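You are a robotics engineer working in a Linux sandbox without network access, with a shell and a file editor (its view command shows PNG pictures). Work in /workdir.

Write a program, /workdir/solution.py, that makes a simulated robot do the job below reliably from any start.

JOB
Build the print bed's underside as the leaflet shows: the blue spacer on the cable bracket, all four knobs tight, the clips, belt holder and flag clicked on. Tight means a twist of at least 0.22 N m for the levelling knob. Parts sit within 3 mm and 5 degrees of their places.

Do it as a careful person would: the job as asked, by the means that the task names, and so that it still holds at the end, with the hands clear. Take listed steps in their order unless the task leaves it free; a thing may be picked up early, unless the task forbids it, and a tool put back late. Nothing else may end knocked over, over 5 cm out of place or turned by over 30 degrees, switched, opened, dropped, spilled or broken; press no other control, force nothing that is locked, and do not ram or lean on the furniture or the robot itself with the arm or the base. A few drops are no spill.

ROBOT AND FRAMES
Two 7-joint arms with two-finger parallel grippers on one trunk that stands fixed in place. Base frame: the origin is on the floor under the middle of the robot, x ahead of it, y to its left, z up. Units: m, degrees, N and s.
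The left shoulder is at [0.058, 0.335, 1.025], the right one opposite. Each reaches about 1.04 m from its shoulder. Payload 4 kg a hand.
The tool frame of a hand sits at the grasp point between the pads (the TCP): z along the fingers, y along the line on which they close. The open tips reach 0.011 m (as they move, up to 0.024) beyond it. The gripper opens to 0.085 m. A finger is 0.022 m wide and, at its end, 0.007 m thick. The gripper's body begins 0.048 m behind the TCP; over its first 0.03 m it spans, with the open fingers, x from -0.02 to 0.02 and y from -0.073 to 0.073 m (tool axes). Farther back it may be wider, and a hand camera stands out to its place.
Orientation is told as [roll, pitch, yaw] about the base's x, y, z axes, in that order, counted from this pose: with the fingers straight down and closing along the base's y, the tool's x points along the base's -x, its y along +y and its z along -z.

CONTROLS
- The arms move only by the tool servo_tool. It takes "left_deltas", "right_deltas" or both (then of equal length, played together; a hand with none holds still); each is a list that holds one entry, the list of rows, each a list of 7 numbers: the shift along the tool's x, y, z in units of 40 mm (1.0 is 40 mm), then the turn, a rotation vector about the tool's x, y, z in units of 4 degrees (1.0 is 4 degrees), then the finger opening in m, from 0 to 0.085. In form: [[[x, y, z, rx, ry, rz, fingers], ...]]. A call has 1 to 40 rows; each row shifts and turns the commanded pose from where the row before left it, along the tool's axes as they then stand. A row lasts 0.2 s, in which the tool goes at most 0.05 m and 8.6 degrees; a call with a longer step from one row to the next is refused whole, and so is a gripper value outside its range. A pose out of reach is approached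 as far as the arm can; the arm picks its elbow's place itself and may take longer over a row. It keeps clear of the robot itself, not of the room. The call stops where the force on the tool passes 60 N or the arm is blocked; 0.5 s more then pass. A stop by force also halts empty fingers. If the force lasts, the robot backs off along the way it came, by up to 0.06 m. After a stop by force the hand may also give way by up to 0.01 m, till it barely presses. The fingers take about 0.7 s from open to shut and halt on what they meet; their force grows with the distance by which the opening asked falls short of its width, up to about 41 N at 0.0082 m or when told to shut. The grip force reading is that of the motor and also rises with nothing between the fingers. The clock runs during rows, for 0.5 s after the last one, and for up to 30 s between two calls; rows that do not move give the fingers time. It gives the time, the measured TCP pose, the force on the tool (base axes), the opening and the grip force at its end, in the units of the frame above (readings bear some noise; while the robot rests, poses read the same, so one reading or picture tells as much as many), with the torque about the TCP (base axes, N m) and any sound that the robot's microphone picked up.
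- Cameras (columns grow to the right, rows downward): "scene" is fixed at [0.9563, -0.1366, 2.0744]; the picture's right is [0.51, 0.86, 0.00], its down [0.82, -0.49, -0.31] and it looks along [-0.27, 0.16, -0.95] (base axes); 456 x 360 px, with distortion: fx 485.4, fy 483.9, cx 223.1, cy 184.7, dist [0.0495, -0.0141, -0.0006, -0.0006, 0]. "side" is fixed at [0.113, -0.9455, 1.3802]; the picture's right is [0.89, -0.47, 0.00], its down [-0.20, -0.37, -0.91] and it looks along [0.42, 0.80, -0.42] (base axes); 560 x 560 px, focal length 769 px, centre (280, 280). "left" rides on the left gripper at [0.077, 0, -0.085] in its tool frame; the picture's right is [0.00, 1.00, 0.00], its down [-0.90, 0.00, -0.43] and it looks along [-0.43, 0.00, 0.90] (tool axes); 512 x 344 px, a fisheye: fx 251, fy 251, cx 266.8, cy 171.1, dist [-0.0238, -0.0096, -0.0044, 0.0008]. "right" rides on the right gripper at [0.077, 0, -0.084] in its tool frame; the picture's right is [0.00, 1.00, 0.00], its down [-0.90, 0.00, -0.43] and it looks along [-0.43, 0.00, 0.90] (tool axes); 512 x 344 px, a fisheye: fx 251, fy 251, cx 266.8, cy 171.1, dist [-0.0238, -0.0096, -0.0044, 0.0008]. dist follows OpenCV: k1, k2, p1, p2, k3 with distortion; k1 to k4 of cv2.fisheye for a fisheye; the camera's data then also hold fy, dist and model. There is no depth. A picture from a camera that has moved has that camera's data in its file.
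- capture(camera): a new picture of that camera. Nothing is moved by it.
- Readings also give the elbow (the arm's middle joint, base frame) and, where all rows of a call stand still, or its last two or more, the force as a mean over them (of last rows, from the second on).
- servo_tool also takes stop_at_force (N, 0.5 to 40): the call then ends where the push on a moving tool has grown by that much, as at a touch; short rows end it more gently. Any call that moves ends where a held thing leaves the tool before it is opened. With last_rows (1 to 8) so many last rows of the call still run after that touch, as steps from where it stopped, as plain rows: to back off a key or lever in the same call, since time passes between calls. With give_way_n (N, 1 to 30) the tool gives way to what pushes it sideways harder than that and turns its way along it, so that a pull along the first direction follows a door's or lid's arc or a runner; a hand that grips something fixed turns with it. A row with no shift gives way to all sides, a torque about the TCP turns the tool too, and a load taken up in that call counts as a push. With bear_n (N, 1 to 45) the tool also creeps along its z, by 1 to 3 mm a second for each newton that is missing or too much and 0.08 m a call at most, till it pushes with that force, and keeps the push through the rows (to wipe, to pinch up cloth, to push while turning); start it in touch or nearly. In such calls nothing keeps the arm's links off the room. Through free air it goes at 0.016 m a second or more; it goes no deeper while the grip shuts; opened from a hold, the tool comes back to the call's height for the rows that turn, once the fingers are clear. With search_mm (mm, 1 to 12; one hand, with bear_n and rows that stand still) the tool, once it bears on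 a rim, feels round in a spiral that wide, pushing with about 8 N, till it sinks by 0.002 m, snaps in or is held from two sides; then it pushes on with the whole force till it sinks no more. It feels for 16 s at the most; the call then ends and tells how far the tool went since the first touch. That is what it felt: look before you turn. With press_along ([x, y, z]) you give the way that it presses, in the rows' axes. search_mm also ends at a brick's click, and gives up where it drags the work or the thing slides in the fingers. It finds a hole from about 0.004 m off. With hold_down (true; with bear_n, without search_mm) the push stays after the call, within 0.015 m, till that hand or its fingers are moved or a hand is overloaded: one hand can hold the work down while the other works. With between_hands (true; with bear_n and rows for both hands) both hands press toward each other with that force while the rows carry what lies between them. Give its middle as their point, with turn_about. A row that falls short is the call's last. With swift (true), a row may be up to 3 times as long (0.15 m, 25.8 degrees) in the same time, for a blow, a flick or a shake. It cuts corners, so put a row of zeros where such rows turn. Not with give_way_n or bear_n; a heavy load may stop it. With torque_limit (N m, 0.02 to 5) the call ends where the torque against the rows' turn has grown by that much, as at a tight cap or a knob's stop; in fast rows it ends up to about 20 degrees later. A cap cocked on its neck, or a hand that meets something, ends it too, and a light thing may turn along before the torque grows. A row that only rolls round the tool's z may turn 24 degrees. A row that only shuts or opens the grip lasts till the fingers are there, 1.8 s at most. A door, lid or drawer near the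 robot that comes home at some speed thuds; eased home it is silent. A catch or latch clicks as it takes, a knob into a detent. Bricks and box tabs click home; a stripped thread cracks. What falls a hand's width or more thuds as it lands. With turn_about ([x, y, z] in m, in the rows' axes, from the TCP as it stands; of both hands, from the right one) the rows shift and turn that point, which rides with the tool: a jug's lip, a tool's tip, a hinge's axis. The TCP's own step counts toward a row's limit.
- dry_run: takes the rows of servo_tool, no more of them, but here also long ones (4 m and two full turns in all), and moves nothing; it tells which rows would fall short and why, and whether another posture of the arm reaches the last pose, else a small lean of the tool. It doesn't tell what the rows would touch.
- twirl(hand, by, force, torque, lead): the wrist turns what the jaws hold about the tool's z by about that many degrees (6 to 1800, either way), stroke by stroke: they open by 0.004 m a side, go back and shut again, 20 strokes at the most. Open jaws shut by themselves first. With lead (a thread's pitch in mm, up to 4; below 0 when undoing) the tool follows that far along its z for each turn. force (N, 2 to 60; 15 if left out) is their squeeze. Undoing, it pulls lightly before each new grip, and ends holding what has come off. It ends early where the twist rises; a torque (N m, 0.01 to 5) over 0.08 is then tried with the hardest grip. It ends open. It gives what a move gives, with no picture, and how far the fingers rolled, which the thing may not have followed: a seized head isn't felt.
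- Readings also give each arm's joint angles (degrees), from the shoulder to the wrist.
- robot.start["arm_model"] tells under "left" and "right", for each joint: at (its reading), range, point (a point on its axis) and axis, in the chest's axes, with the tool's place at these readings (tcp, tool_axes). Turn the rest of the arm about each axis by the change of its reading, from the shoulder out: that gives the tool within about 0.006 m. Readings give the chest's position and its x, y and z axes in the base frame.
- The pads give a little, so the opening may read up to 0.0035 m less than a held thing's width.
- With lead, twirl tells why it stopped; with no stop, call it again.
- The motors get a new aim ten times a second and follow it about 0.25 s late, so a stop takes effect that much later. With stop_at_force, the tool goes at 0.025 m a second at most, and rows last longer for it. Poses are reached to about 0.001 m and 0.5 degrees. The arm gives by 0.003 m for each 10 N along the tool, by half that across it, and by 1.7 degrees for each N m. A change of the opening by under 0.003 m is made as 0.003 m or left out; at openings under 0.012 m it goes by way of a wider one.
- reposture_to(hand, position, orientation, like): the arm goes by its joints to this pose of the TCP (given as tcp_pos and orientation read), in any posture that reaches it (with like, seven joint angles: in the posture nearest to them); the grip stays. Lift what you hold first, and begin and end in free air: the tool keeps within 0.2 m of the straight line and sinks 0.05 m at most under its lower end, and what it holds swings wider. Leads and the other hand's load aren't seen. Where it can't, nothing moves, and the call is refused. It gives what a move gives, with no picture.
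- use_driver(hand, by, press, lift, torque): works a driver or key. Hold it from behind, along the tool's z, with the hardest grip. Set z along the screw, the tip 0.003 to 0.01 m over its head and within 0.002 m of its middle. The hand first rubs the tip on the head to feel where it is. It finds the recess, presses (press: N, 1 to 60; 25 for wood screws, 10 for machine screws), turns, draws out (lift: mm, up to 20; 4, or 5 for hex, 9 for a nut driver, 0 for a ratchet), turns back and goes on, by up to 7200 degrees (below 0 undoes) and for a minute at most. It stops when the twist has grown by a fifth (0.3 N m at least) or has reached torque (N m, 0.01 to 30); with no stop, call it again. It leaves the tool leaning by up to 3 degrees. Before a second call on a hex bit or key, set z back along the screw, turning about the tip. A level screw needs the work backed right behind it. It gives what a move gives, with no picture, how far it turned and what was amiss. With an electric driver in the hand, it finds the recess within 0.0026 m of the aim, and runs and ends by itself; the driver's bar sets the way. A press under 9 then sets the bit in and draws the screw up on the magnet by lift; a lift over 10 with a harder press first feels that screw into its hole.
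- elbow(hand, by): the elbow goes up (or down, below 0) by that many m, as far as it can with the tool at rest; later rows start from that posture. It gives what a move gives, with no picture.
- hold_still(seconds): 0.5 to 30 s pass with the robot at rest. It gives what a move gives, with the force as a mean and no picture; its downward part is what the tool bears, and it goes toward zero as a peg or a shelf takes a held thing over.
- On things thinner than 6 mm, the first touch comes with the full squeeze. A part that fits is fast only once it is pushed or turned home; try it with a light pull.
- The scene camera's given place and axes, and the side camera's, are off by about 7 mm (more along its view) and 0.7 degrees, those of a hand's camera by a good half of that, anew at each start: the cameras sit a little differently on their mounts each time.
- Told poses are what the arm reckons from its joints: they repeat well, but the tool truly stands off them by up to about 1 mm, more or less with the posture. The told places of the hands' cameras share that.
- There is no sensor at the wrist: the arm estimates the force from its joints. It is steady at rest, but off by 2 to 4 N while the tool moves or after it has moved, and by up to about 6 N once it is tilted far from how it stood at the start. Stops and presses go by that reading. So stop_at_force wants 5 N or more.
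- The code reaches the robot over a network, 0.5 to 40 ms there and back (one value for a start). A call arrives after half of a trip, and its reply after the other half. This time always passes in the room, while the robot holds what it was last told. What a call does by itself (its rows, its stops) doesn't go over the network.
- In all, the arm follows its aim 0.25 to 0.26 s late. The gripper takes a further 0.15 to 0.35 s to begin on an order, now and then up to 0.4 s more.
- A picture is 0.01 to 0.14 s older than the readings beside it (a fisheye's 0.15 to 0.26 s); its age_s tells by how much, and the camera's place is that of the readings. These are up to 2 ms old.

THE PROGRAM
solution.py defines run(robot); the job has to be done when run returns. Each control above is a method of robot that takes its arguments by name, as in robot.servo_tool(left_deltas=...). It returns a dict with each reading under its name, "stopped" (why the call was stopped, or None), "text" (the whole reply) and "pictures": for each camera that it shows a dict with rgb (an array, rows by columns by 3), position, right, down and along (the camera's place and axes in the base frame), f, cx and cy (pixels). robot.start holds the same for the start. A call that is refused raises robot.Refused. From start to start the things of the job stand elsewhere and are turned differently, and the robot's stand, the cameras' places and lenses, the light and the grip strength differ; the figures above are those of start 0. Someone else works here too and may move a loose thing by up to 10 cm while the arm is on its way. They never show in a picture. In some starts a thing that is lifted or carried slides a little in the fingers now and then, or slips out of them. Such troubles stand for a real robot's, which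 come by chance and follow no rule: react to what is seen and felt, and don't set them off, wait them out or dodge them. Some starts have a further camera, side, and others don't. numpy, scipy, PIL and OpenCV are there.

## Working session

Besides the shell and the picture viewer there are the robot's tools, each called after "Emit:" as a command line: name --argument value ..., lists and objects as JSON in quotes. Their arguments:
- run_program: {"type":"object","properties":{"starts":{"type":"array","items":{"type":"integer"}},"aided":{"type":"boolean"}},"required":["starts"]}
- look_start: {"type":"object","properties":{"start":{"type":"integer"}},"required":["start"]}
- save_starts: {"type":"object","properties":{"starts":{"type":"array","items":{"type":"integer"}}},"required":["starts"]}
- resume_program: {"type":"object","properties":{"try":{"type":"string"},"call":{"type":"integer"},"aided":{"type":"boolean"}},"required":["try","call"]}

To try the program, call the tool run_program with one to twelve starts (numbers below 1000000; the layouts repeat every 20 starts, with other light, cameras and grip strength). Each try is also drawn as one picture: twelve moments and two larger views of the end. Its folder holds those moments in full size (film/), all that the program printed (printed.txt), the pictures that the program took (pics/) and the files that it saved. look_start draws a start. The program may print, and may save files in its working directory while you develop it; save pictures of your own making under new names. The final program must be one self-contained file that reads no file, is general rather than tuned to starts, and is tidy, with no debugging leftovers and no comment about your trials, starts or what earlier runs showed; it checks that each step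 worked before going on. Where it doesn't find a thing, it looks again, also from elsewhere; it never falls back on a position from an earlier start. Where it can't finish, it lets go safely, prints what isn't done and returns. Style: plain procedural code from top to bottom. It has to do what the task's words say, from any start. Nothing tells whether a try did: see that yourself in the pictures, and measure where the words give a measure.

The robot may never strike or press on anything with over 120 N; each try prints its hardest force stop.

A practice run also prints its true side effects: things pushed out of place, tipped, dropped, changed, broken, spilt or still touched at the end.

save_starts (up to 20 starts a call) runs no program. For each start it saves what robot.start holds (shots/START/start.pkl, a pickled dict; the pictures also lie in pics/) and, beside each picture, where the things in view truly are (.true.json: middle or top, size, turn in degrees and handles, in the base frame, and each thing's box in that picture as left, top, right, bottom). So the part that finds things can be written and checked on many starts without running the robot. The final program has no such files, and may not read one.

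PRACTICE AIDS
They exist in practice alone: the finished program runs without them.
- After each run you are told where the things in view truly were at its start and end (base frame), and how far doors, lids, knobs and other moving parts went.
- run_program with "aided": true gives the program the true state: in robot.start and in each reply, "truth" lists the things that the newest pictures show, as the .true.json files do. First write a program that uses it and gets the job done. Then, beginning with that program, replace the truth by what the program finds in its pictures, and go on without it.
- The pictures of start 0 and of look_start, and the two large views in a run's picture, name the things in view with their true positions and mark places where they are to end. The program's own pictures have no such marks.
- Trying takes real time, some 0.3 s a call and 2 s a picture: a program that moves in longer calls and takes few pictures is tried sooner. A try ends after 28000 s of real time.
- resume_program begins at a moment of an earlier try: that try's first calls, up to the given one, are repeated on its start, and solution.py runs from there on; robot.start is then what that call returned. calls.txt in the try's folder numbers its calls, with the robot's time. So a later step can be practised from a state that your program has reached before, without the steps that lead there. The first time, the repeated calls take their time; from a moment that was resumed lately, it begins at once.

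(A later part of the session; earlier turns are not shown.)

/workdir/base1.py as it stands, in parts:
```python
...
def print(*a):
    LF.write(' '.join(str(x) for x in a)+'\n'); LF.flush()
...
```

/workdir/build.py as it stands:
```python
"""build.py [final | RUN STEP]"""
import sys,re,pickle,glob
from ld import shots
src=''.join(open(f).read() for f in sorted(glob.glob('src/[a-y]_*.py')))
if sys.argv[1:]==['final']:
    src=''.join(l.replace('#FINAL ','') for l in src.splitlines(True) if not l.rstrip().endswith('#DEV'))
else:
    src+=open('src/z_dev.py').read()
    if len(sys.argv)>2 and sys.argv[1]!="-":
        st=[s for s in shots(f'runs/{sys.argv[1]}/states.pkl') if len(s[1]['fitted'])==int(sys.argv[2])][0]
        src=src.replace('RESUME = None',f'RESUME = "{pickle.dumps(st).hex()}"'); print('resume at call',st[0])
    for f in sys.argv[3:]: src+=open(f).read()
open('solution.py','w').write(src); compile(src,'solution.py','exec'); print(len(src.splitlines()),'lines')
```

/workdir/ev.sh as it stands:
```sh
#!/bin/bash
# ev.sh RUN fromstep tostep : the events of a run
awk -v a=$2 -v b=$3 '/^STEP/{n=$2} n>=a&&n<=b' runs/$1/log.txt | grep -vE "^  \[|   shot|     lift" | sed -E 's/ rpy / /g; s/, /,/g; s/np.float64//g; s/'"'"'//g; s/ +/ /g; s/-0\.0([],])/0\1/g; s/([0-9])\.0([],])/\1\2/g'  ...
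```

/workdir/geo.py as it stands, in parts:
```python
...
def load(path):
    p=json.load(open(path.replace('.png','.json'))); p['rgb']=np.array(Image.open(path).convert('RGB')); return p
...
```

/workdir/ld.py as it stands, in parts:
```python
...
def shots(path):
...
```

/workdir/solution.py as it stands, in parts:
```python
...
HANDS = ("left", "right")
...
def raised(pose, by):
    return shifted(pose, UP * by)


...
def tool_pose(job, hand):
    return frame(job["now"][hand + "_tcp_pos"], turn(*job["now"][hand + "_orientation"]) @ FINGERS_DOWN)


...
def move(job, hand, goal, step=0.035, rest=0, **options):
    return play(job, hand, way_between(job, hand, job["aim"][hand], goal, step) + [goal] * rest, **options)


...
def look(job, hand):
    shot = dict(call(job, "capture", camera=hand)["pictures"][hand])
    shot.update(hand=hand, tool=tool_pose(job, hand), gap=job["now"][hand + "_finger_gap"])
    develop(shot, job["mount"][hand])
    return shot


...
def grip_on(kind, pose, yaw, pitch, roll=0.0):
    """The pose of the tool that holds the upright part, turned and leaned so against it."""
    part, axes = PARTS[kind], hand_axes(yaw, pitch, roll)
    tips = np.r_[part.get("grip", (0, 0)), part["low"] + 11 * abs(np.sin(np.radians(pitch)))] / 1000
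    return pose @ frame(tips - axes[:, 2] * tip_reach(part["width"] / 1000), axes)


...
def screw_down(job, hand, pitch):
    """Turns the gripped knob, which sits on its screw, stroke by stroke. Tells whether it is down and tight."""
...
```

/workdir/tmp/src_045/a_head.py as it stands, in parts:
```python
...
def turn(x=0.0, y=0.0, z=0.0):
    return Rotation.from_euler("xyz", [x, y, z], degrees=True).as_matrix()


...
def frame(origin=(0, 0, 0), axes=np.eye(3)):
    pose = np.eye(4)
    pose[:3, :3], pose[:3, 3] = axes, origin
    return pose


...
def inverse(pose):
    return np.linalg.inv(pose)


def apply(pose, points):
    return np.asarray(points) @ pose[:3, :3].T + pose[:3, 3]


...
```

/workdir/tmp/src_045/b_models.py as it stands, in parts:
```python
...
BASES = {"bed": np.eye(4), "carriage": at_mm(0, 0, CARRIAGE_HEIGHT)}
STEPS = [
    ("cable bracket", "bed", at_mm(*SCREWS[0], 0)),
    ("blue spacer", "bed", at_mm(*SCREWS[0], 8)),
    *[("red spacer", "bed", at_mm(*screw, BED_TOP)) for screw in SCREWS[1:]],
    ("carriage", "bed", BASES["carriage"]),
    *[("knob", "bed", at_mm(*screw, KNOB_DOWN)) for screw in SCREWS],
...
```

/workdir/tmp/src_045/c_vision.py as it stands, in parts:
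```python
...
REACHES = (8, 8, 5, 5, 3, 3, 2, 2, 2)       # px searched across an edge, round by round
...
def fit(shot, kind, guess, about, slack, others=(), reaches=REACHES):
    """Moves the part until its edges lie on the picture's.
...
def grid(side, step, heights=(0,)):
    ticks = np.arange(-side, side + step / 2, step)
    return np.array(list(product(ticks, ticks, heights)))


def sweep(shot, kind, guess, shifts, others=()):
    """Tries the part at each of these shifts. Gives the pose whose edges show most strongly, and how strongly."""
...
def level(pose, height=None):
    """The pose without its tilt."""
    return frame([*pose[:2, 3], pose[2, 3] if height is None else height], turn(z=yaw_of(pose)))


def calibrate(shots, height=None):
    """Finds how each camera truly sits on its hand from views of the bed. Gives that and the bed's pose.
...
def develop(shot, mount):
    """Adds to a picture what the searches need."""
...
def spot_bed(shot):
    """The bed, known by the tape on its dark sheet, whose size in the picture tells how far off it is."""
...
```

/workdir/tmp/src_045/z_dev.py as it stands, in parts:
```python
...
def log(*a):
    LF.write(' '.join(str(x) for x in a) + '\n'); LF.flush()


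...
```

View /workdir/tmp/a.png

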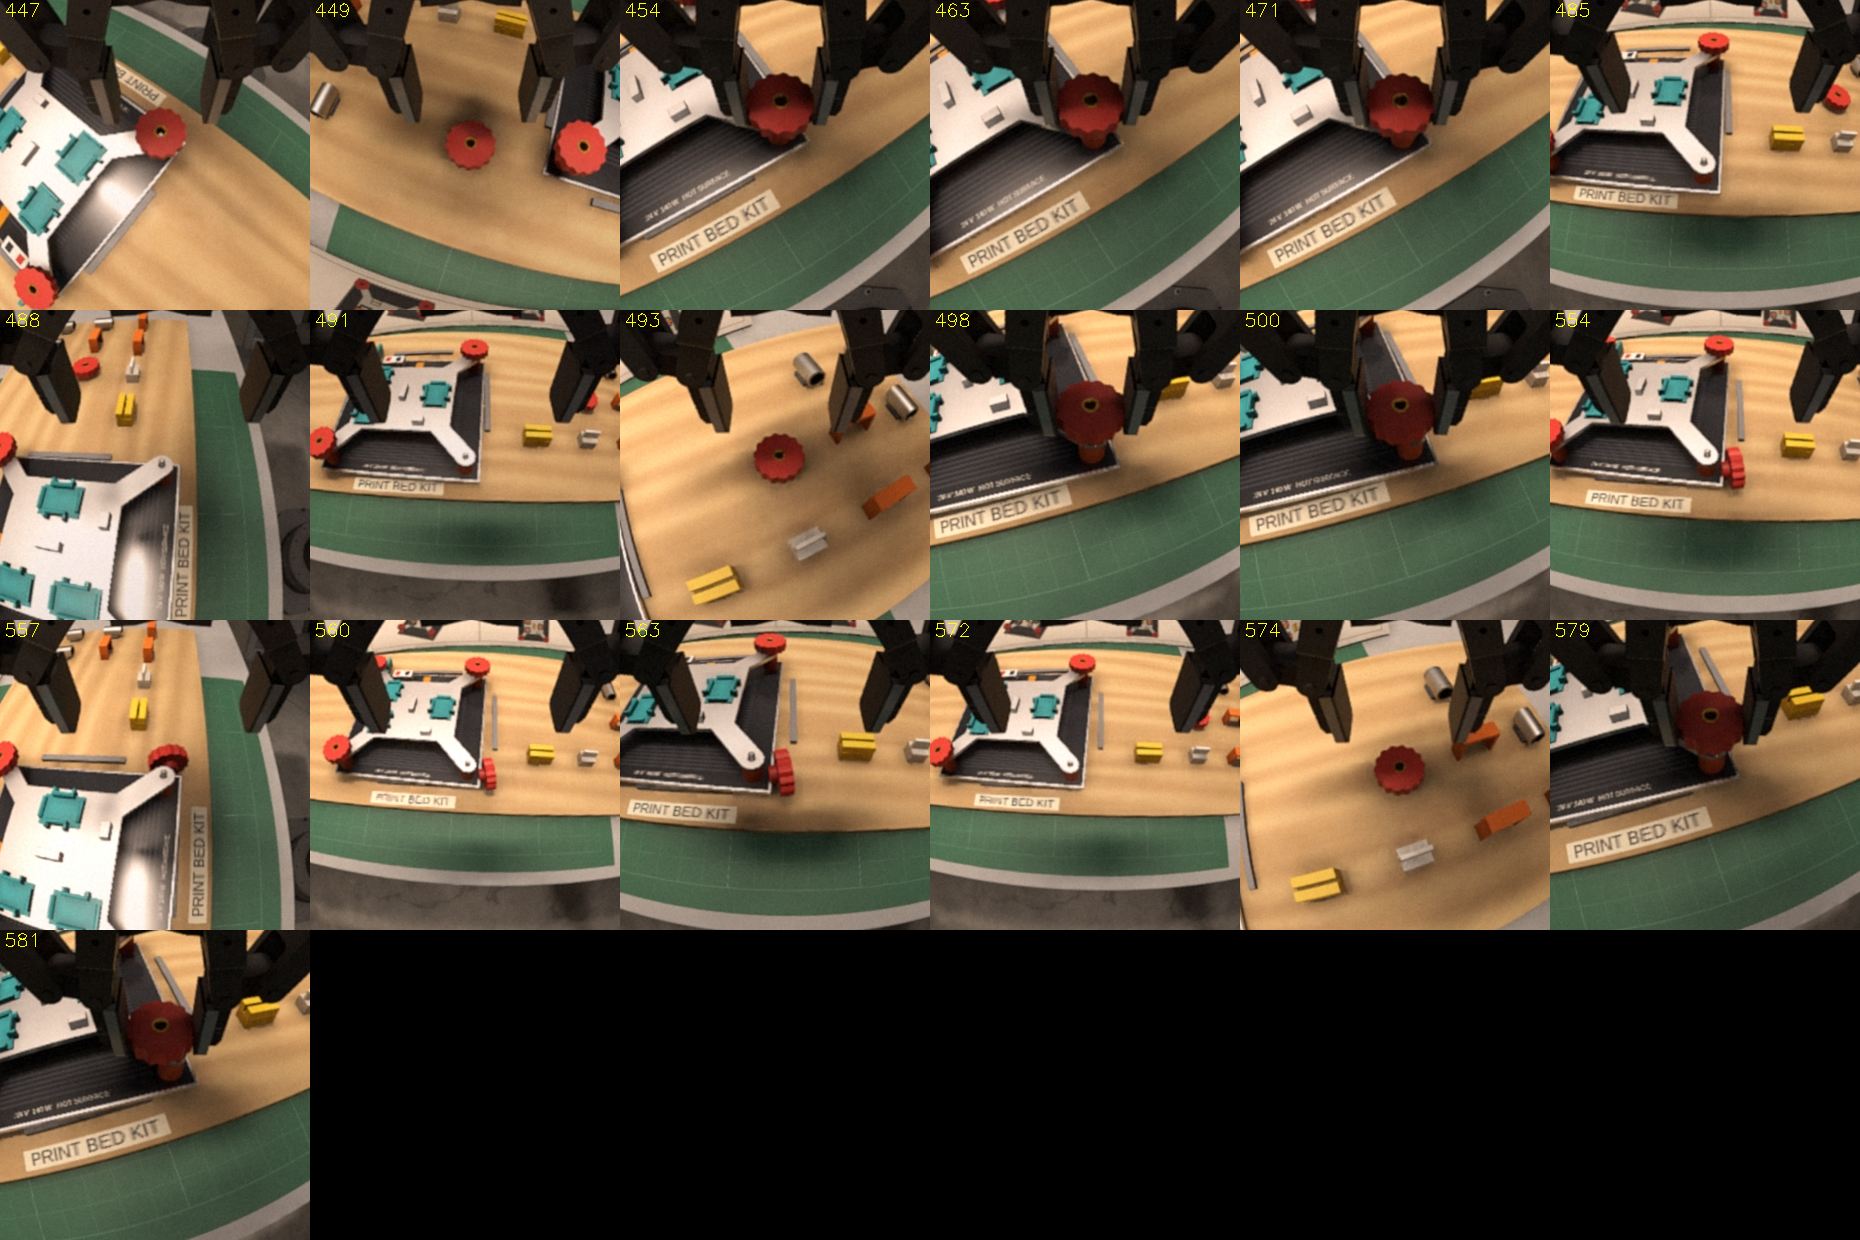

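```bash
cd /workdir && cat runs/045_start156/printed.txt; cat fb.py; sed -n '/^def develop/,/^def project(/p' src/c_vision.py; sed -n '/^def calibrate/,$p' src/c_vision.py | head -12; cat runs/045_start156/pics/000_right.json
```

```text
knob: the bed isn't where it was; trying again
knob: it doesn't go into its place; trying again
knob: the knob isn't on its screw; trying again
knob: the knob isn't on its screw; trying again
knob: it doesn't sit in the fingers as it should; trying again
knob: the bed isn't where it was; trying again
knob: the knob isn't on its screw; trying again
knob: the bed isn't where it was; trying again
knob: the hand didn't get where it was to go
knob: the knob isn't on its screw; trying again
Stopped: the knob couldn't be fitted
Not fitted: knob, bearing, bearing, bearing, clip, clip, clip, belt holder, flag
exec(open('tb.py').read())
exec(''.join(l.replace('#FINAL ','') for f in ('d_motion','e_find','f_grip','g_fit') for l in open(f'src/{f}.py') if not l.rstrip().endswith('#DEV')))
def develop(shot, mount):
    """Adds to a picture what the searches need."""
    shot["told"] = frame(shot["position"], np.array([shot["right"], shot["down"], shot["along"]]).T)
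    shot["camera"] = shot["told"] @ mount
    shot["tone"] = (shot["rgb"].astype(np.float32) / 255 + 0.04) ** 0.7
    shot["hsv"] = cv2.cvtColor(cv2.GaussianBlur(shot["rgb"].astype(np.float32) / 255, (0, 0), 0.7), cv2.COLOR_RGB2HSV)
    fingers = cover(shot, gripper_solids(shot["gap"])[2:], shot["tool"], np.zeros(shot["rgb"].shape[:2], np.uint8))
    shot["clear"] = (fingers == 0) & in_picture(shot, np.indices(fingers.shape)[::-1].transpose(1, 2, 0), 2)
    return shot


def cover(shot, solids, pose, canvas, corner=(0, 0)):
    """Fills in what the solids cover of the picture, on a canvas that begins at this corner of it."""
    for solid in solids:
        pixels = (project(shot, apply(pose, solid["corners"])) - corner).clip(-2000, 2000)
        cv2.fillConvexPoly(canvas, cv2.convexHull(np.int32(pixels * 16)), 1, cv2.LINE_8, 4)
    return canvas


def colour_mask(shot, colour):
    hue, saturation, value = shot["hsv"].transpose(2, 0, 1)
    mask = sum(((hue - first) % 360 <= last - first) & (saturation >= least) & (saturation <= most) & (value > darkest)
               for first, last, least, most, darkest in COLOURS[colour]) * shot["clear"]
    return cv2.morphologyEx(np.uint8(mask), cv2.MORPH_OPEN, np.ones((3, 3))) > 0


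def colourless_mask(shot, bed):
    """What has no strong colour and stands out from its surroundings: steel and white parts."""
    ratio = np.log((cv2.GaussianBlur(shot["rgb"], (0, 0), 0.7) + 6.0) / (cv2.medianBlur(shot["rgb"], 75) + 6.0))
    odd = (ratio[..., 2] - ratio[..., 0] > 0.2) | (ratio[..., 1] > 0.25) | (ratio[..., 1] < -0.42)
    sheet, value = outline_mask(shot, "sheet", bed) & shot["clear"], shot["hsv"][..., 2]
    if sheet.any():
        odd[sheet] = value[sheet] > 2 * np.percentile(value[sheet], 25)
    odd &= (shot["hsv"][..., 1] < 0.5) & shot["clear"] & (sheet | ~outline_mask(shot, "rim", bed))
    mask = cv2.morphologyEx(np.uint8(odd), cv2.MORPH_CLOSE, np.ones((3, 3)))
    return cv2.morphologyEx(mask, cv2.MORPH_OPEN, np.ones((3, 3))) > 0


def grown(mask, size):
    return cv2.dilate(np.uint8(mask), np.ones((size, size))) > 0


def blobs(mask, least=20):
    """Each patch of the mask, as a mask of its own and as its pixels."""
    count, labels, stats, _ = cv2.connectedComponentsWithStats(np.uint8(mask), connectivity=4)
    patches = [labels == k for k in range(1, count) if stats[k, cv2.CC_STAT_AREA] >= least]
    return [(patch, np.argwhere(patch)[:, ::-1]) for patch in patches]


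def spot_bed(shot):
    """The bed, known by the tape on its dark sheet, whose size in the picture tells how far off it is."""
    best, eye, value = (None, 0.0), shot["camera"][:3, 3], shot["hsv"][..., 2]
    for tape, tape_pixels in blobs(colour_mask(shot, "amber"), 40):
        near, far = grown(tape, 7), grown(tape, 15)
        dark = (value < 0.55 * np.median(value[tape])) & shot["clear"]
        if dark[far & ~near].mean() < 0.5:
            continue
        dark = cv2.morphologyEx(np.uint8(dark | near), cv2.MORPH_OPEN, np.ones((7, 7)))
        for sheet, pixels in blobs(dark, 1000):
            if sheet[tape].any():
                flat = cast(shot, pixels, eye[2] - 1)[:, :2] - eye[:2]
                middle, sides, angle = cv2.minAreaRect(np.float32(flat))
                to_tape = cast(shot, tape_pixels, eye[2] - 1)[:, :2].mean(0) - eye[:2] - middle
                angle += 90 * round((heading_of(to_tape) - angle) / 90)
                for drop in SHEET_SIDE / np.array([np.mean(sides), min(sides) * 0.95]):
                    guess = frame(eye + np.r_[middle, -1] * drop - UP * BED_TOP / 1000, turn(z=angle))
                    best = max(best, fit_widely(shot, "bed", guess), key=itemgetter(1))
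    return best


def fit_carriage(shot, guess):
    """Fits the carriage, which lies aslant if it has been dropped. Gives its pose and its merit."""
    best, shifts = fit_widely(shot, "carriage", guess), grid(0.018, 0.003, np.arange(-0.018, 0.019, 0.006))
    for tilt, count in ((7, 6), (16, 10)):
        for way in np.arange(count) * 360 / count:
            start = sweep(shot, "carriage", guess @ frame(axes=spin(tilt * turn(z=way)[0])), shifts)[0]
            pose, support = fit(shot, "carriage", start, start, [8, 8, 8, 4, 4, 4])
            best = max(best, (pose, support - 0.04), key=itemgetter(1))
    return best


def spot_carriage(shot, floor):
    """The carriage, known by the triangle of its three bearing seats."""
    seats = [cast(shot, pixels.mean(0), floor + 0.018) for _, pixels in blobs(colour_mask(shot, "teal"), 40)]
    model, best = np.array(SEATS) / 1000, (None, 0.0)
    for triple in permutations(seats[:10], 3):
        found = np.array(triple)[:, :2]
        a, b = (model - model.mean(0)) @ [1, 1j], (found - found.mean(0)) @ [1, 1j]
        way = np.vdot(a, b) / abs(np.vdot(a, b))
        if abs(a * way - b).max() < 0.013:
            axes = turn(z=np.angle(way, deg=True))
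            guess = frame([*found.mean(0) - axes[:2, :2] @ model.mean(0), floor + 0.011], axes)
            best = max(best, fit_carriage(shot, guess), key=itemgetter(1))
    return [("carriage", best[0], best[1] + 0.1)] if best[1] > 0.35 else []


def resting(kind, axes, middle, floor):
    """The pose of a part that lies so turned on the floor, with its middle over this point."""
    corners = MODELS[kind]["corners"] @ axes.T
    return frame([*(middle - axes @ MODELS[kind]["middle"])[:2], floor - corners[:, 2].min()], axes)


def middle_of(kind, pose):
    return apply(pose, MODELS[kind]["middle"])


def span_of(shot, kind, place):
    """How many pixels across such a part is at this place."""
    return int(length(np.ptp(MODELS[kind]["corners"], axis=0)) * shot["f"] / length(place - shot["camera"][:3, 3]))


def overlap(shot, kind, pose, patch, centre, size):
    """How well the part's outline agrees with the patch, from 0 to 1."""
    corner = np.maximum(np.int32(centre) - size, 0)
    window = slice(corner[1], corner[1] + 2 * size), slice(corner[0], corner[0] + 2 * size)
    seen = patch[window]
    drawn = cover(shot, MODELS[kind]["solids"], pose, np.zeros(seen.shape, np.uint8), corner) > 0
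    both = (drawn & seen).sum()
    return both / (patch.sum() + (drawn & (shot["clear"][window] | seen)).sum() - both)


def outline_mask(shot, kind, pose):
    return cover(shot, MODELS[kind]["solids"], pose, np.zeros(shot["clear"].shape, np.uint8)) > 0


def coloured_share(shot, kind, pose, colour):
    """How much of the part's outline has this colour in the picture."""
    drawn = outline_mask(shot, kind, pose) & shot["clear"]
    return (drawn & colour_mask(shot, colour)).sum() / max(drawn.sum(), 50)


def oddness(shot, kind, pose, patch, ground):
    """What speaks against a find: it lies on none of the likely ground, or it is as dull as the kit's grey supports."""
    drawn, value = outline_mask(shot, kind, pose), shot["hsv"][..., 2]
    inside, ring = ~grown(~drawn, 3) & ~grown(~patch, 3), grown(drawn, 19) & ~grown(drawn, 7) & shot["clear"]
    if inside.sum() < 10 or ring.sum() < 10:
        return 0.3
    darkest, brightest = np.percentile(value[inside], (5, 95)) / (np.median(value[ring]) + 0.01)
    dull = PARTS[kind]["colour"] == "pale" and brightest < 0.9 and brightest - darkest < 0.58
    return 0.2 * dull + 0.2 * (1 - ground[ring].mean())


def first_guesses(shot, kind, patch, centre, span, floor):
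    """The few resting poses whose outlines and edges suit the patch best."""
    guesses, starts = [], []
    for rest, period in RESTS[kind][kind == "bearing":]:       # a lying bearing is known by its gleam
        for yaw in range(0, period, 12):
            axes = turn(z=yaw) @ turn(*rest)
            height = middle_of(kind, resting(kind, axes, UP, floor))[2]
            pose = resting(kind, axes, cast(shot, centre, height), floor)
            guesses.append((overlap(shot, kind, pose, patch, centre, span) - 0.08 * any(rest), pose))
    guesses.sort(key=lambda guess: -guess[0])
    for share, guess in guesses[:16]:
        if share > max(0.3, guesses[0][0] - 0.15):
            pose, strength = sweep(shot, kind, guess, grid(0.004, 0.001))
            starts.append((share + strength, pose))
    return [pose for _, pose in sorted(starts, key=lambda start: -start[0])[:4]]


def floors_under(shot, pixel, floor_at):
    """The heights of what a part at this pixel may lie on."""
    return {floor_at(cast(shot, pixel, floor_at(None) + height)) for height in (0.01, 0.035)}


def right_end_up(shot, kind, pose):
    """The pose, or the one with foot and top changed over, which has the same outline, if the edges suit it better."""
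    middle, about = MODELS[kind]["middle"], frame(middle_of(kind, pose))
    other = pose @ frame(middle, turn(x=180)) @ frame(-middle)
    other, support = fit(shot, kind, other, about, FLAT_SLACK, (), REACHES[3:])
    return other if support > fit(shot, kind, pose, about, FLAT_SLACK, (), REACHES[3:])[1] + 0.04 else pose


def explain(shot, kind, patch, floor, known):
    """The resting pose of this kind of part that explains the patch best: (merit, kind, pose)."""
    pixels, best = np.argwhere(patch)[:, ::-1], (0.0, kind, None)
    centre = pixels.mean(0)
    span = span_of(shot, kind, cast(shot, centre, floor))
    known = [pose for other, pose, _ in known
             if other == kind != "bearing" and length(project(shot, middle_of(kind, pose)) - centre) < span / 3]
    guesses = known + [sweep(shot, kind, pose, grid(0.003, 0.001))[0] for pose in known]
    if span > 14 and 0.06 < len(pixels) / span ** 2 < 0.8:
        guesses += first_guesses(shot, kind, patch, centre, span, floor)
    for count, guess in enumerate(guesses):
        about = frame(middle_of(kind, guess))
        pose, support = fit(shot, kind, guess, about, FLAT_SLACK, (), REACHES[3:])
        merit = (overlap(shot, kind, pose, patch, centre, span) + support) / 2
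        merit += 0.05 * (count < 2 * len(known)) - 0.06 * (tilt_of(pose) > 10)
        best = max(best, (merit, kind, pose), key=itemgetter(0))
    if kind == "belt holder" and best[0] > 0:
        return best[0], kind, right_end_up(shot, kind, best[2])
    return best


def halves(patch):
    rows, columns = np.indices(patch.shape)
    for angle in np.radians(range(0, 360, 30)):
        across = columns * np.cos(angle) + rows * np.sin(angle)
        yield patch & (across > np.median(across[patch]))


def parts_in(shot, kinds, patch, floor_at, known):
    """The part that the patch shows, or the two, since things that touch show as one. Gives (merit, kind, pose)."""
    def best_of(pieces):
        options = product(kinds, pieces, floors_under(shot, centre, floor_at))
        return max((explain(shot, kind, piece, floor, known) for kind, piece, floor in options), key=itemgetter(0))

    centre = np.argwhere(patch).mean(0)[::-1]
    whole, place = best_of([patch]), cast(shot, centre, floor_at(None))
    if whole[0] > 0.66 or "flag" in kinds or not 0.42 < patch.sum() / span_of(shot, kinds[0], place) ** 2 < 1.7:
        return [whole]
    one = best_of(halves(patch))
    if one[0] < 0.45:
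        return [whole]
    rest = [piece for piece, _ in blobs(patch & ~grown(outline_mask(shot, *one[1:]), 3))]
    two = [one] + ([best_of([max(rest, key=np.sum)])] if rest else [])
    two = [best_of([patch & grown(outline_mask(shot, kind, pose), 7)]) for merit, kind, pose in two if merit > 0.3]
    two = [(merit - 0.04, kind, pose) for merit, kind, pose in two]
    return two if max(two, key=itemgetter(0))[0] > whole[0] + 0.04 else [whole]


def perched(shot, kind, pose, patch, others):
    """The part as it lies aslant on something higher than its floor: (merit, kind, pose)."""
    middle, best = middle_of(kind, pose), (0.0, kind, pose)
    ray, centre, span = shot["camera"][:3, 3] - middle, project(shot, middle), span_of(shot, kind, middle)
    for lift in np.outer((0, 0.005, 0.01), ray / ray[2]):
        found, support = fit(shot, kind, shifted(pose, lift), frame(middle + lift), FREE_SLACK, others, REACHES[3:])
        merit = (overlap(shot, kind, found, patch, centre, span) + support) / 2 - 0.07
        best = max(best, (merit, kind, found), key=itemgetter(0))
    return best


def gleams(shot, point, radius):
    """Where the level plane through the point shows a short, even gleam on a grey band: (strength, place, yaw)."""
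    size = int(radius * 1000) + 30
    plane = np.dstack([*np.indices((2 * size, 2 * size))[::-1] - size, np.zeros((2 * size, 2 * size))]) / 1000
    coloured = (shot["hsv"][..., 1] > 0.5) | colour_mask(shot, "teal")
    layers = np.float32(np.dstack([np.log(shot["tone"].mean(2)), coloured | ~shot["clear"]]))
    top = cv2.remap(layers, np.float32(project(shot, point + plane)), None, cv2.INTER_LINEAR, borderValue=(0, 1))
    maps = []
    for yaw in range(0, 180, 9):
        turning = cv2.getRotationMatrix2D((size, size), yaw, 1)
        view = cv2.warpAffine(top, turning, top.shape[:2], borderValue=(0, 1))
        tone, grey = cv2.blur(view[..., 0], (5, 3)), cv2.blur(view[..., 1], (21, 11)) < 0.15
        near, far = ([np.roll(tone, side * out, 0) for side in BOTH] for out in (4, 7))
        gleam = tone - np.maximum(*far) + 2 * np.minimum(near[0] - far[0], near[1] - far[1]).clip(None, 0)
        beyond = np.maximum(np.roll(gleam, 21, 1), np.roll(gleam, -21, 1)).clip(0)
        uneven = np.sqrt(cv2.blur(cv2.blur(tone ** 2, (17, 1)) - cv2.blur(tone, (17, 1)) ** 2, (1, 15)).clip(0))
        strength = (cv2.erode(gleam, np.ones((1, 17))) - beyond) / (uneven + 0.04) * grey
        maps.append(cv2.warpAffine(strength, cv2.invertAffineTransform(turning), top.shape[:2]))
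    best, yaws = np.max(maps, 0), 9 * np.argmax(maps, 0)
    peaks = zip(*np.nonzero((best == cv2.dilate(best, np.ones((15, 15)))) & (best > 2.5)))
    return [(best[at], point + plane[at], yaws[at]) for at in peaks]


def spot_bearings(shot, point, radius, floor_at, known):
    """The bearings that lie around the point, known by their gleam or from before, as (kind, pose, merit)."""
    found, axis_height = [], MODELS["bearing"]["middle"][2] + CRADLE
    seeds = gleams(shot, np.r_[point[:2], floor_at(None) + axis_height], radius)
    seeds += [(1, middle_of(kind, pose), yaw_of(pose)) for kind, pose, _ in known if kind == "bearing"]
    clips = [(kind, pose) for kind, pose, _ in known if kind == "clip"]        # a bearing can roll under one
    for strength, place, yaw in seeds:
        pixel, shifts = project(shot, place), grid(0.006, 0.001) * [1, 0.35, 0] @ turn(z=yaw).T
        for floor in floors_under(shot, pixel, floor_at):
            guess = resting("bearing", turn(z=yaw), cast(shot, pixel, floor + axis_height), floor + CRADLE)
            guess = sweep(shot, "bearing", guess, shifts)[0]
            pose, support = fit(shot, "bearing", guess, guess, [3, 0.4, 0.1, 0.1, 0.1, 5], clips, REACHES[4:])
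            found.append(("bearing", pose, 0.75 * support + min(strength, 10) / 30))
    return found


def spot_again(shot, kind, pose, others):
    """The part, as (kind, pose, merit), if its edges alone show it where it was: glare may hide its colour."""
    start = sweep(shot, kind, pose, grid(0.003, 0.001), others)[0]
    found, support = fit(shot, kind, start, frame(middle_of(kind, start)), FLAT_SLACK, others, REACHES[3:])
    return [(kind, found, min(support, 0.56))] if support > 0.5 and length((found - pose)[:3, 3]) < 0.003 else []


def spot(shot, colour, floor_at, screens, known, in_question):
    """The loose parts of this colour, as (kind, pose, merit). The screens, the bed first, aren't to be found."""
    mask, found = colourless_mask(shot, screens[0][1]) if colour == "pale" else colour_mask(shot, colour), []
    kinds = [kind for kind in RESTS if PARTS[kind]["colour"] == colour]
    for kind, pose in screens:
        if colour == "pale" or kind in kinds or kind == "carriage" and colour == "teal":
            mask &= ~grown(outline_mask(shot, kind, pose), 5)
    bed = outline_mask(shot, "sheet", screens[0][1]) | outline_mask(shot, "rim", screens[0][1])
    ground = np.maximum(colour_mask(shot, "wood"), bed * (0.5 if colour == "pale" else 0.9))
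    for patch, pixels in blobs(mask):
        place = cast(shot, pixels.mean(0), floor_at(None) + 0.01)
        parts = parts_in(shot, kinds, patch, floor_at, known) if in_question(place) else []
        parts = [part for part in parts if part[0] > 0.42]
        if len(parts) == 1 and colour != "pale" and floor_at(place) > floor_at(None):
            parts = [max(parts[0], perched(shot, *parts[0][1:], patch, screens[1:]), key=itemgetter(0))]
        found += [(kind, pose, merit - oddness(shot, kind, pose, patch, ground)) for merit, kind, pose in parts]
    return found
def calibrate(shots, height=None):
    """Finds how each camera truly sits on its hand from views of the bed. Gives that and the bed's pose.

    The unknowns are the two mounts, the bed's pose, whose height may be given, and the arm's error in each picture.
    """
    slack = np.r_[[3, 3, 6, 0.3, 0.3, 0.3] * 2, 30, 30, 0.15 if height else 30, 0.05, 0.05, 10,
                  ([0.35] * 3 + [0.06] * 3) * len(shots)]
    amounts, stiffness, first = np.zeros(len(slack)), np.diag(slack ** -2.0), level(shots[-1]["bed"], height)
    marks = MODELS["bed"]["points"][::20]
    for reach in (0, 0, 0, 4, 3, 3, 2, 2, 2, None):
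        mounts = {hand: small_move(amounts[6 * k:6 * k + 6], np.eye(4)) for k, hand in enumerate(HANDS)}
        bed = small_move(amounts[12:18], first) @ first
{"position": [0.4405, -0.1647, 1.109], "right": [-0.001, 1.0, -0.0011], "down": [0.9028, 0.0013, 0.43], "along": [0.43, -0.0005, -0.9028], "f": 251.0, "cx": 266.8, "cy": 171.1, "fy": 251.0, "dist": [-0.0238, -0.0096, -0.0044, 0.0008], "model": "fisheye", "age_s": 0.197}
```

```bash
cd /workdir && cat > t57.py <<'EOF'
exec(open('fb.py').read())
import glob,json,pickle,sys,os
def load_final(run):
    fs=sorted(f for f in glob.glob(f'runs/{run}/pics/*.png') if '/000' not in f)
    calls=[int(l.split()[0]) for l in open(f'runs/{run}/calls.txt') if 'capture' in l]
    ref={s['hand']:s for s in list(shots('runs/035_start136/shots.pkl'))[:2]}
    rel={h:inverse(s['told'])@s['tool'] for h,s in ref.items()}
    S={}
    for f,c in zip(fs,calls):
        s=json.load(open(f[:-3]+'json')); s['rgb']=cv2.imread(f)[...,::-1].copy(); s['hand']=f.split('_')[-1][:-4]; s['n']=c
        for k in ('position','right','down','along'): s[k]=np.array(s[k])
        s['tool']=frame(s['position'],np.array([s['right'],s['down'],s['along']]).T)@rel[s['hand']]; s['gap']=0.085
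        S[c]=s
    cal=[develop(S[c],np.eye(4)) for c in calls[:8]]
    for s in cal: s['bed'],sup=spot_bed(s)
    mount,bed=calibrate([s for s in cal if s['bed'] is not None],0.749)
    return S,mount,bed
mm=lambda v:np.round(np.array(v)*1000,1).tolist()
pstr=lambda P:f"{mm(P[:3,3])} {np.round(Rotation.from_matrix(P[:3,:3]).as_euler('xyz',degrees=True),1).tolist()}"
if __name__=='__main__':
    S,mount,bed=load_final('045_start156'); print(pstr(bed),[pstr(m) for m in mount.values()])
    pickle.dump((S,mount,bed),open('tmp/s156.pkl','wb'))
    for n in (138,141,151,230,237,340,348,447,454,463,471,485,488,491,498,554,557,560,572):
        s=S[n]; s['gap']=0.035 if n in (151,237,348,454,463,471,498) else 0.044 if n in (230,340,447) else 0.085
        develop(s,mount[s['hand']])
        k=6+(n>200)+(n>300)+(n>400)
        oth=[(a,bed@BASES[b]@p) for a,b,p in STEPS[:k] if a!='carriage']
        g=bed@BASES['carriage']; best=(None,0)
        for yaw in (0,2,-2):
            st=sweep(s,'carriage',g@frame(axes=turn(z=yaw)),grid(0.016,0.001,(0,0.003)),oth)[0]
            best=max(best,fit(s,'carriage',st,st,[3,3,3,1.5,1.5,2],oth,REACHES[2:]),key=itemgetter(1))
        p,sup=best; b=p@inverse(BASES['carriage'])
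        if sup>.45: bed=level(b,0.749)
        print(n,s['hand'],round(sup,2),pstr(b),'screw',mm(apply(b,[-.075,-.075,.032])))
EOF
python t57.py
```

```text
Traceback (most recent call last):
  File "/workdir/t57.py", line 21, in <module>
    S,mount,bed=load_final('045_start156'); print(pstr(bed),[pstr(m) for m in mount.values()])
                ~~~~~~~~~~^^^^^^^^^^^^^^^^
  File "/workdir/t57.py", line 16, in load_final
    mount,bed=calibrate([s for s in cal if s['bed'] is not None],0.749)
              ~~~~~~~~~^^^^^^^^^^^^^^^^^^^^^^^^^^^^^^^^^^^^^^^^^^^^^^^^
  File "<string>", line 434, in calibrate
  File "<string>", line 335, in edge_offsets
  File "<string>", line 335, in <genexpr>
cv2.error: OpenCV(4.12.0) /io/opencv/modules/imgproc/src/imgwarp.cpp:1703: error: (-215:Assertion failed) !_map1.empty() in function 'remap'
```

```bash
cd /workdir && sed -i "s/for s in cal: s\['bed'\],sup=spot_bed(s)/for s in cal: s['bed'],s['sup']=spot_bed(s)/; s/if s\['bed'\] is not None\]/if s['sup']>.5]/" t57.py && python t57.py
```

```text
[689.8, 74.8, 749.0] [0.0, 0.0, -0.0] ['[-1.3, 0.3, -5.8] [-0.3, 0.1, 0.2]', '[1.0, -0.8, -4.5] [-0.6, 0.8, 0.3]']
138 left 0.64 [688.9, 74.5, 748.6] [-0.3, -1.1, 0.0] screw [613.3, -0.4, 779.6]
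141 left 0.55 [689.2, 73.6, 750.2] [-0.0, -0.3, -0.0] screw [614.0, -1.4, 781.9]
151 left 0.35 [689.3, 72.4, 748.9] [-0.3, 0.9, 1.9] screw [617.3, -4.9, 782.5]
230 left 0.55 [688.5, 73.7, 748.4] [-0.9, 0.9, -0.8] screw [613.0, 0.2, 782.7]
237 left 0.48 [692.4, 73.8, 751.6] [0.7, -1.0, -1.1] screw [615.4, -0.1, 781.3]
340 left 0.63 [688.7, 75.6, 748.9] [1.2, 0.0, -1.8] screw [611.4, 2.3, 779.4]
348 right 0.4 [689.5, 81.8, 751.6] [0.3, -0.8, -1.4] screw [612.3, 8.6, 782.3]
447 right 0.64 [686.9, 73.7, 750.3] [-0.9, 1.2, -1.2] screw [611.0, 0.9, 785.1]
454 right 0.57 [686.4, 75.0, 752.3] [0.5, 2.2, -1.0] screw [611.3, 1.0, 786.4]
463 right 0.55 [683.2, 77.0, 751.8] [0.9, 2.0, 0.6] screw [610.1, 0.8, 785.1]
471 right 0.55 [680.4, 77.4, 752.2] [0.6, 2.2, 0.2] screw [607.0, 1.7, 786.2]
485 right 0.57 [680.1, 80.3, 749.8] [-0.5, 1.7, -2.3] screw [603.2, 8.6, 784.7]
488 right 0.63 [678.6, 81.0, 753.0] [0.7, 1.6, -2.3] screw [601.5, 8.7, 786.1]
491 right 0.6 [680.2, 81.0, 751.5] [2.0, 1.7, -2.2] screw [603.2, 7.8, 783.2]
498 right 0.54 [681.6, 83.3, 751.0] [0.6, 0.2, -3.6] screw [602.1, 12.8, 782.6]
554 right 0.64 [690.3, 89.9, 753.6] [1.6, 2.0, -2.6] screw [613.0, 17.5, 785.9]
557 right 0.63 [690.6, 89.9, 753.2] [0.7, 1.7, -2.9] screw [612.9, 18.3, 786.4]
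560 right 0.6 [690.8, 89.5, 753.6] [1.9, 1.7, -2.7] screw [613.2, 17.2, 785.3]
572 right 0.61 [691.0, 89.5, 753.1] [1.4, 1.9, -2.8] screw [613.5, 17.5, 785.9]
```

```bash
cd /workdir; for r in 156; do awk 'NR>1{d=$2-p} {p=$2} $1>=151&&$1<=447{printf "%s ", ($4=="capture"?"\nC"$1":":sprintf("%.1f",d))}' runs/045_start$r/calls.txt; done; echo; ./ev.sh 035_start136 6 9 | grep -v "seen\|held"; grep -n "^STEP [89]" runs/035_start136/log.txt
```

```text
C151: 1.1 0.7 0.9 2.9 1.3 3.9 2.0 4.9 1.3 4.4 1.5 4.9 1.3 4.5 1.8 4.5 1.3 4.3 2.0 6.1 2.0 4.4 1.8 4.9 2.0 4.5 1.5 6.1 2.1 4.3 1.8 4.1 1.3 4.3 2.1 4.5 1.3 4.4 1.6 4.9 1.3 4.3 1.8 4.1 1.3 4.5 1.5 4.9 1.3 4.4 1.5 4.2 1.1 4.3 1.3 4.9 1.3 4.6 1.5 6.5 1.3 4.3 2.0 4.4 0.7 0.7 0.7 0.7 0.9 1.3 4.3 1.5 0.8 0.7 0.7 0.7 1.1 2.1 
C230: 3.4 
C232: 1.8 1.8 1.6 3.9 
C237: 1.0 0.7 0.9 3.2 1.7 3.3 2.0 3.6 1.8 3.3 1.5 3.1 1.3 3.3 1.4 3.1 1.3 3.4 1.8 3.1 1.1 3.7 1.3 3.5 1.8 3.3 1.7 3.5 1.3 3.3 1.5 3.5 1.4 3.3 1.3 3.1 1.3 3.3 2.0 4.7 1.3 3.3 1.5 0.7 0.8 2.9 2.1 3.3 1.3 5.3 2.0 3.4 2.5 3.1 3.0 3.3 1.3 3.1 1.3 3.3 1.6 3.5 1.5 3.3 1.5 3.1 1.5 3.5 1.8 3.1 1.1 3.3 1.5 3.9 1.3 3.4 1.5 2.7 0.7 0.8 1.7 1.3 3.3 1.5 3.1 1.3 3.5 1.5 3.1 1.3 3.5 2.0 0.7 0.7 0.7 0.8 0.7 0.9 0.7 0.7 1.7 2.1 
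C340: 4.5 5.0 
C343: 1.6 1.9 1.8 5.3 
C348: 1.0 0.7 1.5 0.7 16.8 5.5 1.7 4.1 1.3 0.8 0.7 4.9 2.1 4.3 1.8 1.5 0.7 0.7 0.7 0.8 3.1 1.3 4.4 1.5 5.3 1.3 4.3 1.5 6.5 1.3 4.4 1.5 4.5 1.3 4.3 2.3 4.1 1.8 4.4 1.5 5.9 1.5 0.7 0.7 2.0 4.4 1.2 5.4 1.3 4.3 1.8 4.9 1.3 5.1 2.7 4.2 2.3 4.3 2.0 6.1 1.3 4.4 2.0 2.7 0.9 0.7 3.5 1.3 4.3 1.3 1.1 0.7 0.7 4.3 1.5 4.6 1.8 1.0 1.4 1.0 1.0 0.7 0.7 2.9 0.7 0.7 1.7 1.3 5.1 1.3 0.9 0.8 0.8 1.8 0.7 0.7 1.3 2.2 
C447: 
STEP 6 knob call 142 t 247.1
 plan left pitch 8 cost 9.4 0 take [699.8,-71.1,775.8] [180,-8,-46.8]
 follow bed 0.71 [691.2,74.6,748.8] [0,0,0.3]
 down 7 off [-0.1,0.3,-0.4] entry 1.8
 felt [0.16,0.28,0.3,0.36,0.3,0.36,0.44,0.54] tare 0.06
 tight after 2270
 follow bed 0.72 [690,74.9,748.9] [0,0,-0.4]
 check knob 0.53 [0.1,-0.1,-0.2] [0,-0.1,0.4]
STEP 7 knob call 221 t 450.0
 plan left pitch 20 cost 21.8 0 take [765.4,-68.3,776.9] [180,-20,-43.3]
 follow bed 0.71 [691.3,75.4,749.4] [0,0,-0.2]
 down 7 off [0,-0.3,-0.8] entry 1.8
 felt [0.66,0.62] tare 0.06
 tight after 2204
 follow bed 0.74 [691.3,75,748.8] [0,0,-0.7]
 check knob 0.58 [-0.3,-0.6,0.1] [0.1,0,-0.3]
STEP 8 knob call 317 t 672.9
 plan left pitch 16 cost 16.8 0 take [696.7,-142.2,776.6] [180,-16,-16.4]
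 follow bed 0.71 [692.3,74.3,749.4] [0,0,-0.9]
 down 7 off [-0.2,-0.3,-0.9] entry 1.8
 felt [0.16,0.42,0.36,0.42,0.54,0.51] tare 0.06
 tight after 2217
 follow bed 0.76 [693,73.9,748.9] [0,0,-0.8]
 check knob 0.53 [-0.1,0.3,-0.1] [0,0,-0.2]
STEP 9 knob call 376 t 825.4
 plan right pitch 4 cost 5.2 0 take [771.3,-144.8,775.2] [180,-4,48.6]
 follow bed 0.93 [691.4,74.1,748.8] [0,0,-0.6]
 down 7 off [0.3,-0.3,-0.6] entry 1.8
 felt [0.32,0.46,0.3,0.36,0.49,0.51,0.47] tare -0.07
 tight after 2181
 follow bed 0.88 [692,73.6,748.3] [0,0,-0.6]
 check knob 0.61 [0.3,0,-0.2] [0,0.1,0.1]
481:STEP 8 knob call 317 t 672.9
555:STEP 9 knob call 376 t 825.4
```

```bash
cd /workdir && cat > o7.py <<'EOF'


def run(robot):
    """from a moment at which a hand has just put a knob on its screw"""
    start, hand = robot.start, "right"
    job = {"robot": robot, "now": start, "heard": "", "turned": 0.0, "working": hand, "held": None, "last seen": None,
           "bed": frame((0.689, 0.075, 0.749)), "fitted": [], "loose": [], "in place": True, "width": 0.035, "tares": {"left": [], "right": []},
           "opening": {"right": 0.0, "left": 0.044}, "mount": dict.fromkeys(HANDS, np.eye(4)),
           "shoulder": {'left': np.array([0.0583, 0.3353, 1.0247]), 'right': np.array([0.0581, -0.3348, 1.0247])}}
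    job["aim"] = {h: tool_pose(job, h) for h in HANDS}
    tool = job["aim"][hand]
    yaw, pitch = start[hand + "_orientation"][2], 4 * round(start[hand + "_orientation"][1] / 4)
    knob = frame((tool @ inverse(grip_on("knob", np.eye(4), yaw, pitch)))[:3, 3])
    job["held"] = ("knob", inverse(tool) @ knob)
    log('probe', yaw, pitch, pstr(knob), start[hand + '_contact_force'], start[hand + '_orientation'], start[hand + '_joint angles'])
    try:
        print(screw_down(job, hand, pitch))
        move(job, hand, raised(job["aim"][hand], 0.05), 0.012, 3)
        look(job, hand)
    except (GiveUp, Setback) as e:
        print(e)
EOF
python build.py - - o7.py
```

```text
2014 lines
```

Emit:
resume_program --try "045_start156" --call 353

```text
start 156: the program ran to its end; ended at 947 s after 82 calls; force stops 0; side effects: none; picture: runs/046_start156/film.png
truly, at the start (base frame, m): cable bracket middle [0.827, 0.209, 0.758], turned -180.0 degrees; short bed spacer middle [0.777, 0.225, 0.756], turned -90.0 degrees; long bed spacer middle [0.73, 0.225, 0.758], turned -90.0 degrees; long bed spacer middle [0.683, 0.225, 0.758], turned -90.0 degrees; long bed spacer middle [0.636, 0.225, 0.758], turned -90.0 degrees; bed carriage middle [0.715, 0.363, 0.767], turned -90.0 degrees; linear bearing middle [0.769, -0.213, 0.76], turned -90.0 degrees; linear bearing middle [0.769, -0.273, 0.76], turned -90.0 degrees; linear bearing middle [0.701, -0.273, 0.76], turned -90.0 degrees; levelling knob middle [0.771, -0.073, 0.757], turned -90.0 degrees; levelling knob middle [0.771, -0.143, 0.757], turned -90.0 degrees; levelling knob middle [0.701, -0.073, 0.757], turned -90.0 degrees; levelling knob middle [0.701, -0.143, 0.757], turned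 -90.0 degrees; bearing clip middle [0.637, -0.202, 0.762], turned -90.0 degrees; bearing clip middle [0.637, -0.272, 0.762], turned -90.0 degrees; bearing clip middle [0.701, -0.212, 0.762], turned -90.0 degrees
truly, at the end (base frame, m): cable bracket middle [0.781, 0.149, 0.758], turned -89.0 degrees; short bed spacer middle [0.764, 0.149, 0.764], turned -95.0 degrees; long bed spacer middle [0.615, 0.151, 0.762], turned -91.0 degrees; long bed spacer middle [0.612, 0.001, 0.762], turned -106.0 degrees; long bed spacer middle [0.761, -0.002, 0.762], turned -99.0 degrees; bed carriage middle [0.689, 0.075, 0.777], turned -91.0 degrees; linear bearing middle [0.767, -0.213, 0.76], turned -90.0 degrees; linear bearing middle [0.767, -0.273, 0.76], turned -90.0 degrees; linear bearing middle [0.699, -0.273, 0.76], turned -90.0 degrees; levelling knob middle [0.769, -0.073, 0.757], turned -90.0 degrees; levelling knob middle [0.614, 0.151, 0.783], turned -130.0 degrees; levelling knob middle [0.764, 0.149, 0.783], turned 104.0 degrees; levelling knob middle [0.762, -0.001, 0.783], turned -133.0 degrees; bearing clip middle [0.635, -0.202, 0.762], turned -90.0 degrees; bearing clip middle [0.635, -0.272, 0.762], turned -90.0 degrees; bearing clip middle [0.699, -0.212, 0.762], turned -90.0 degrees
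True
```

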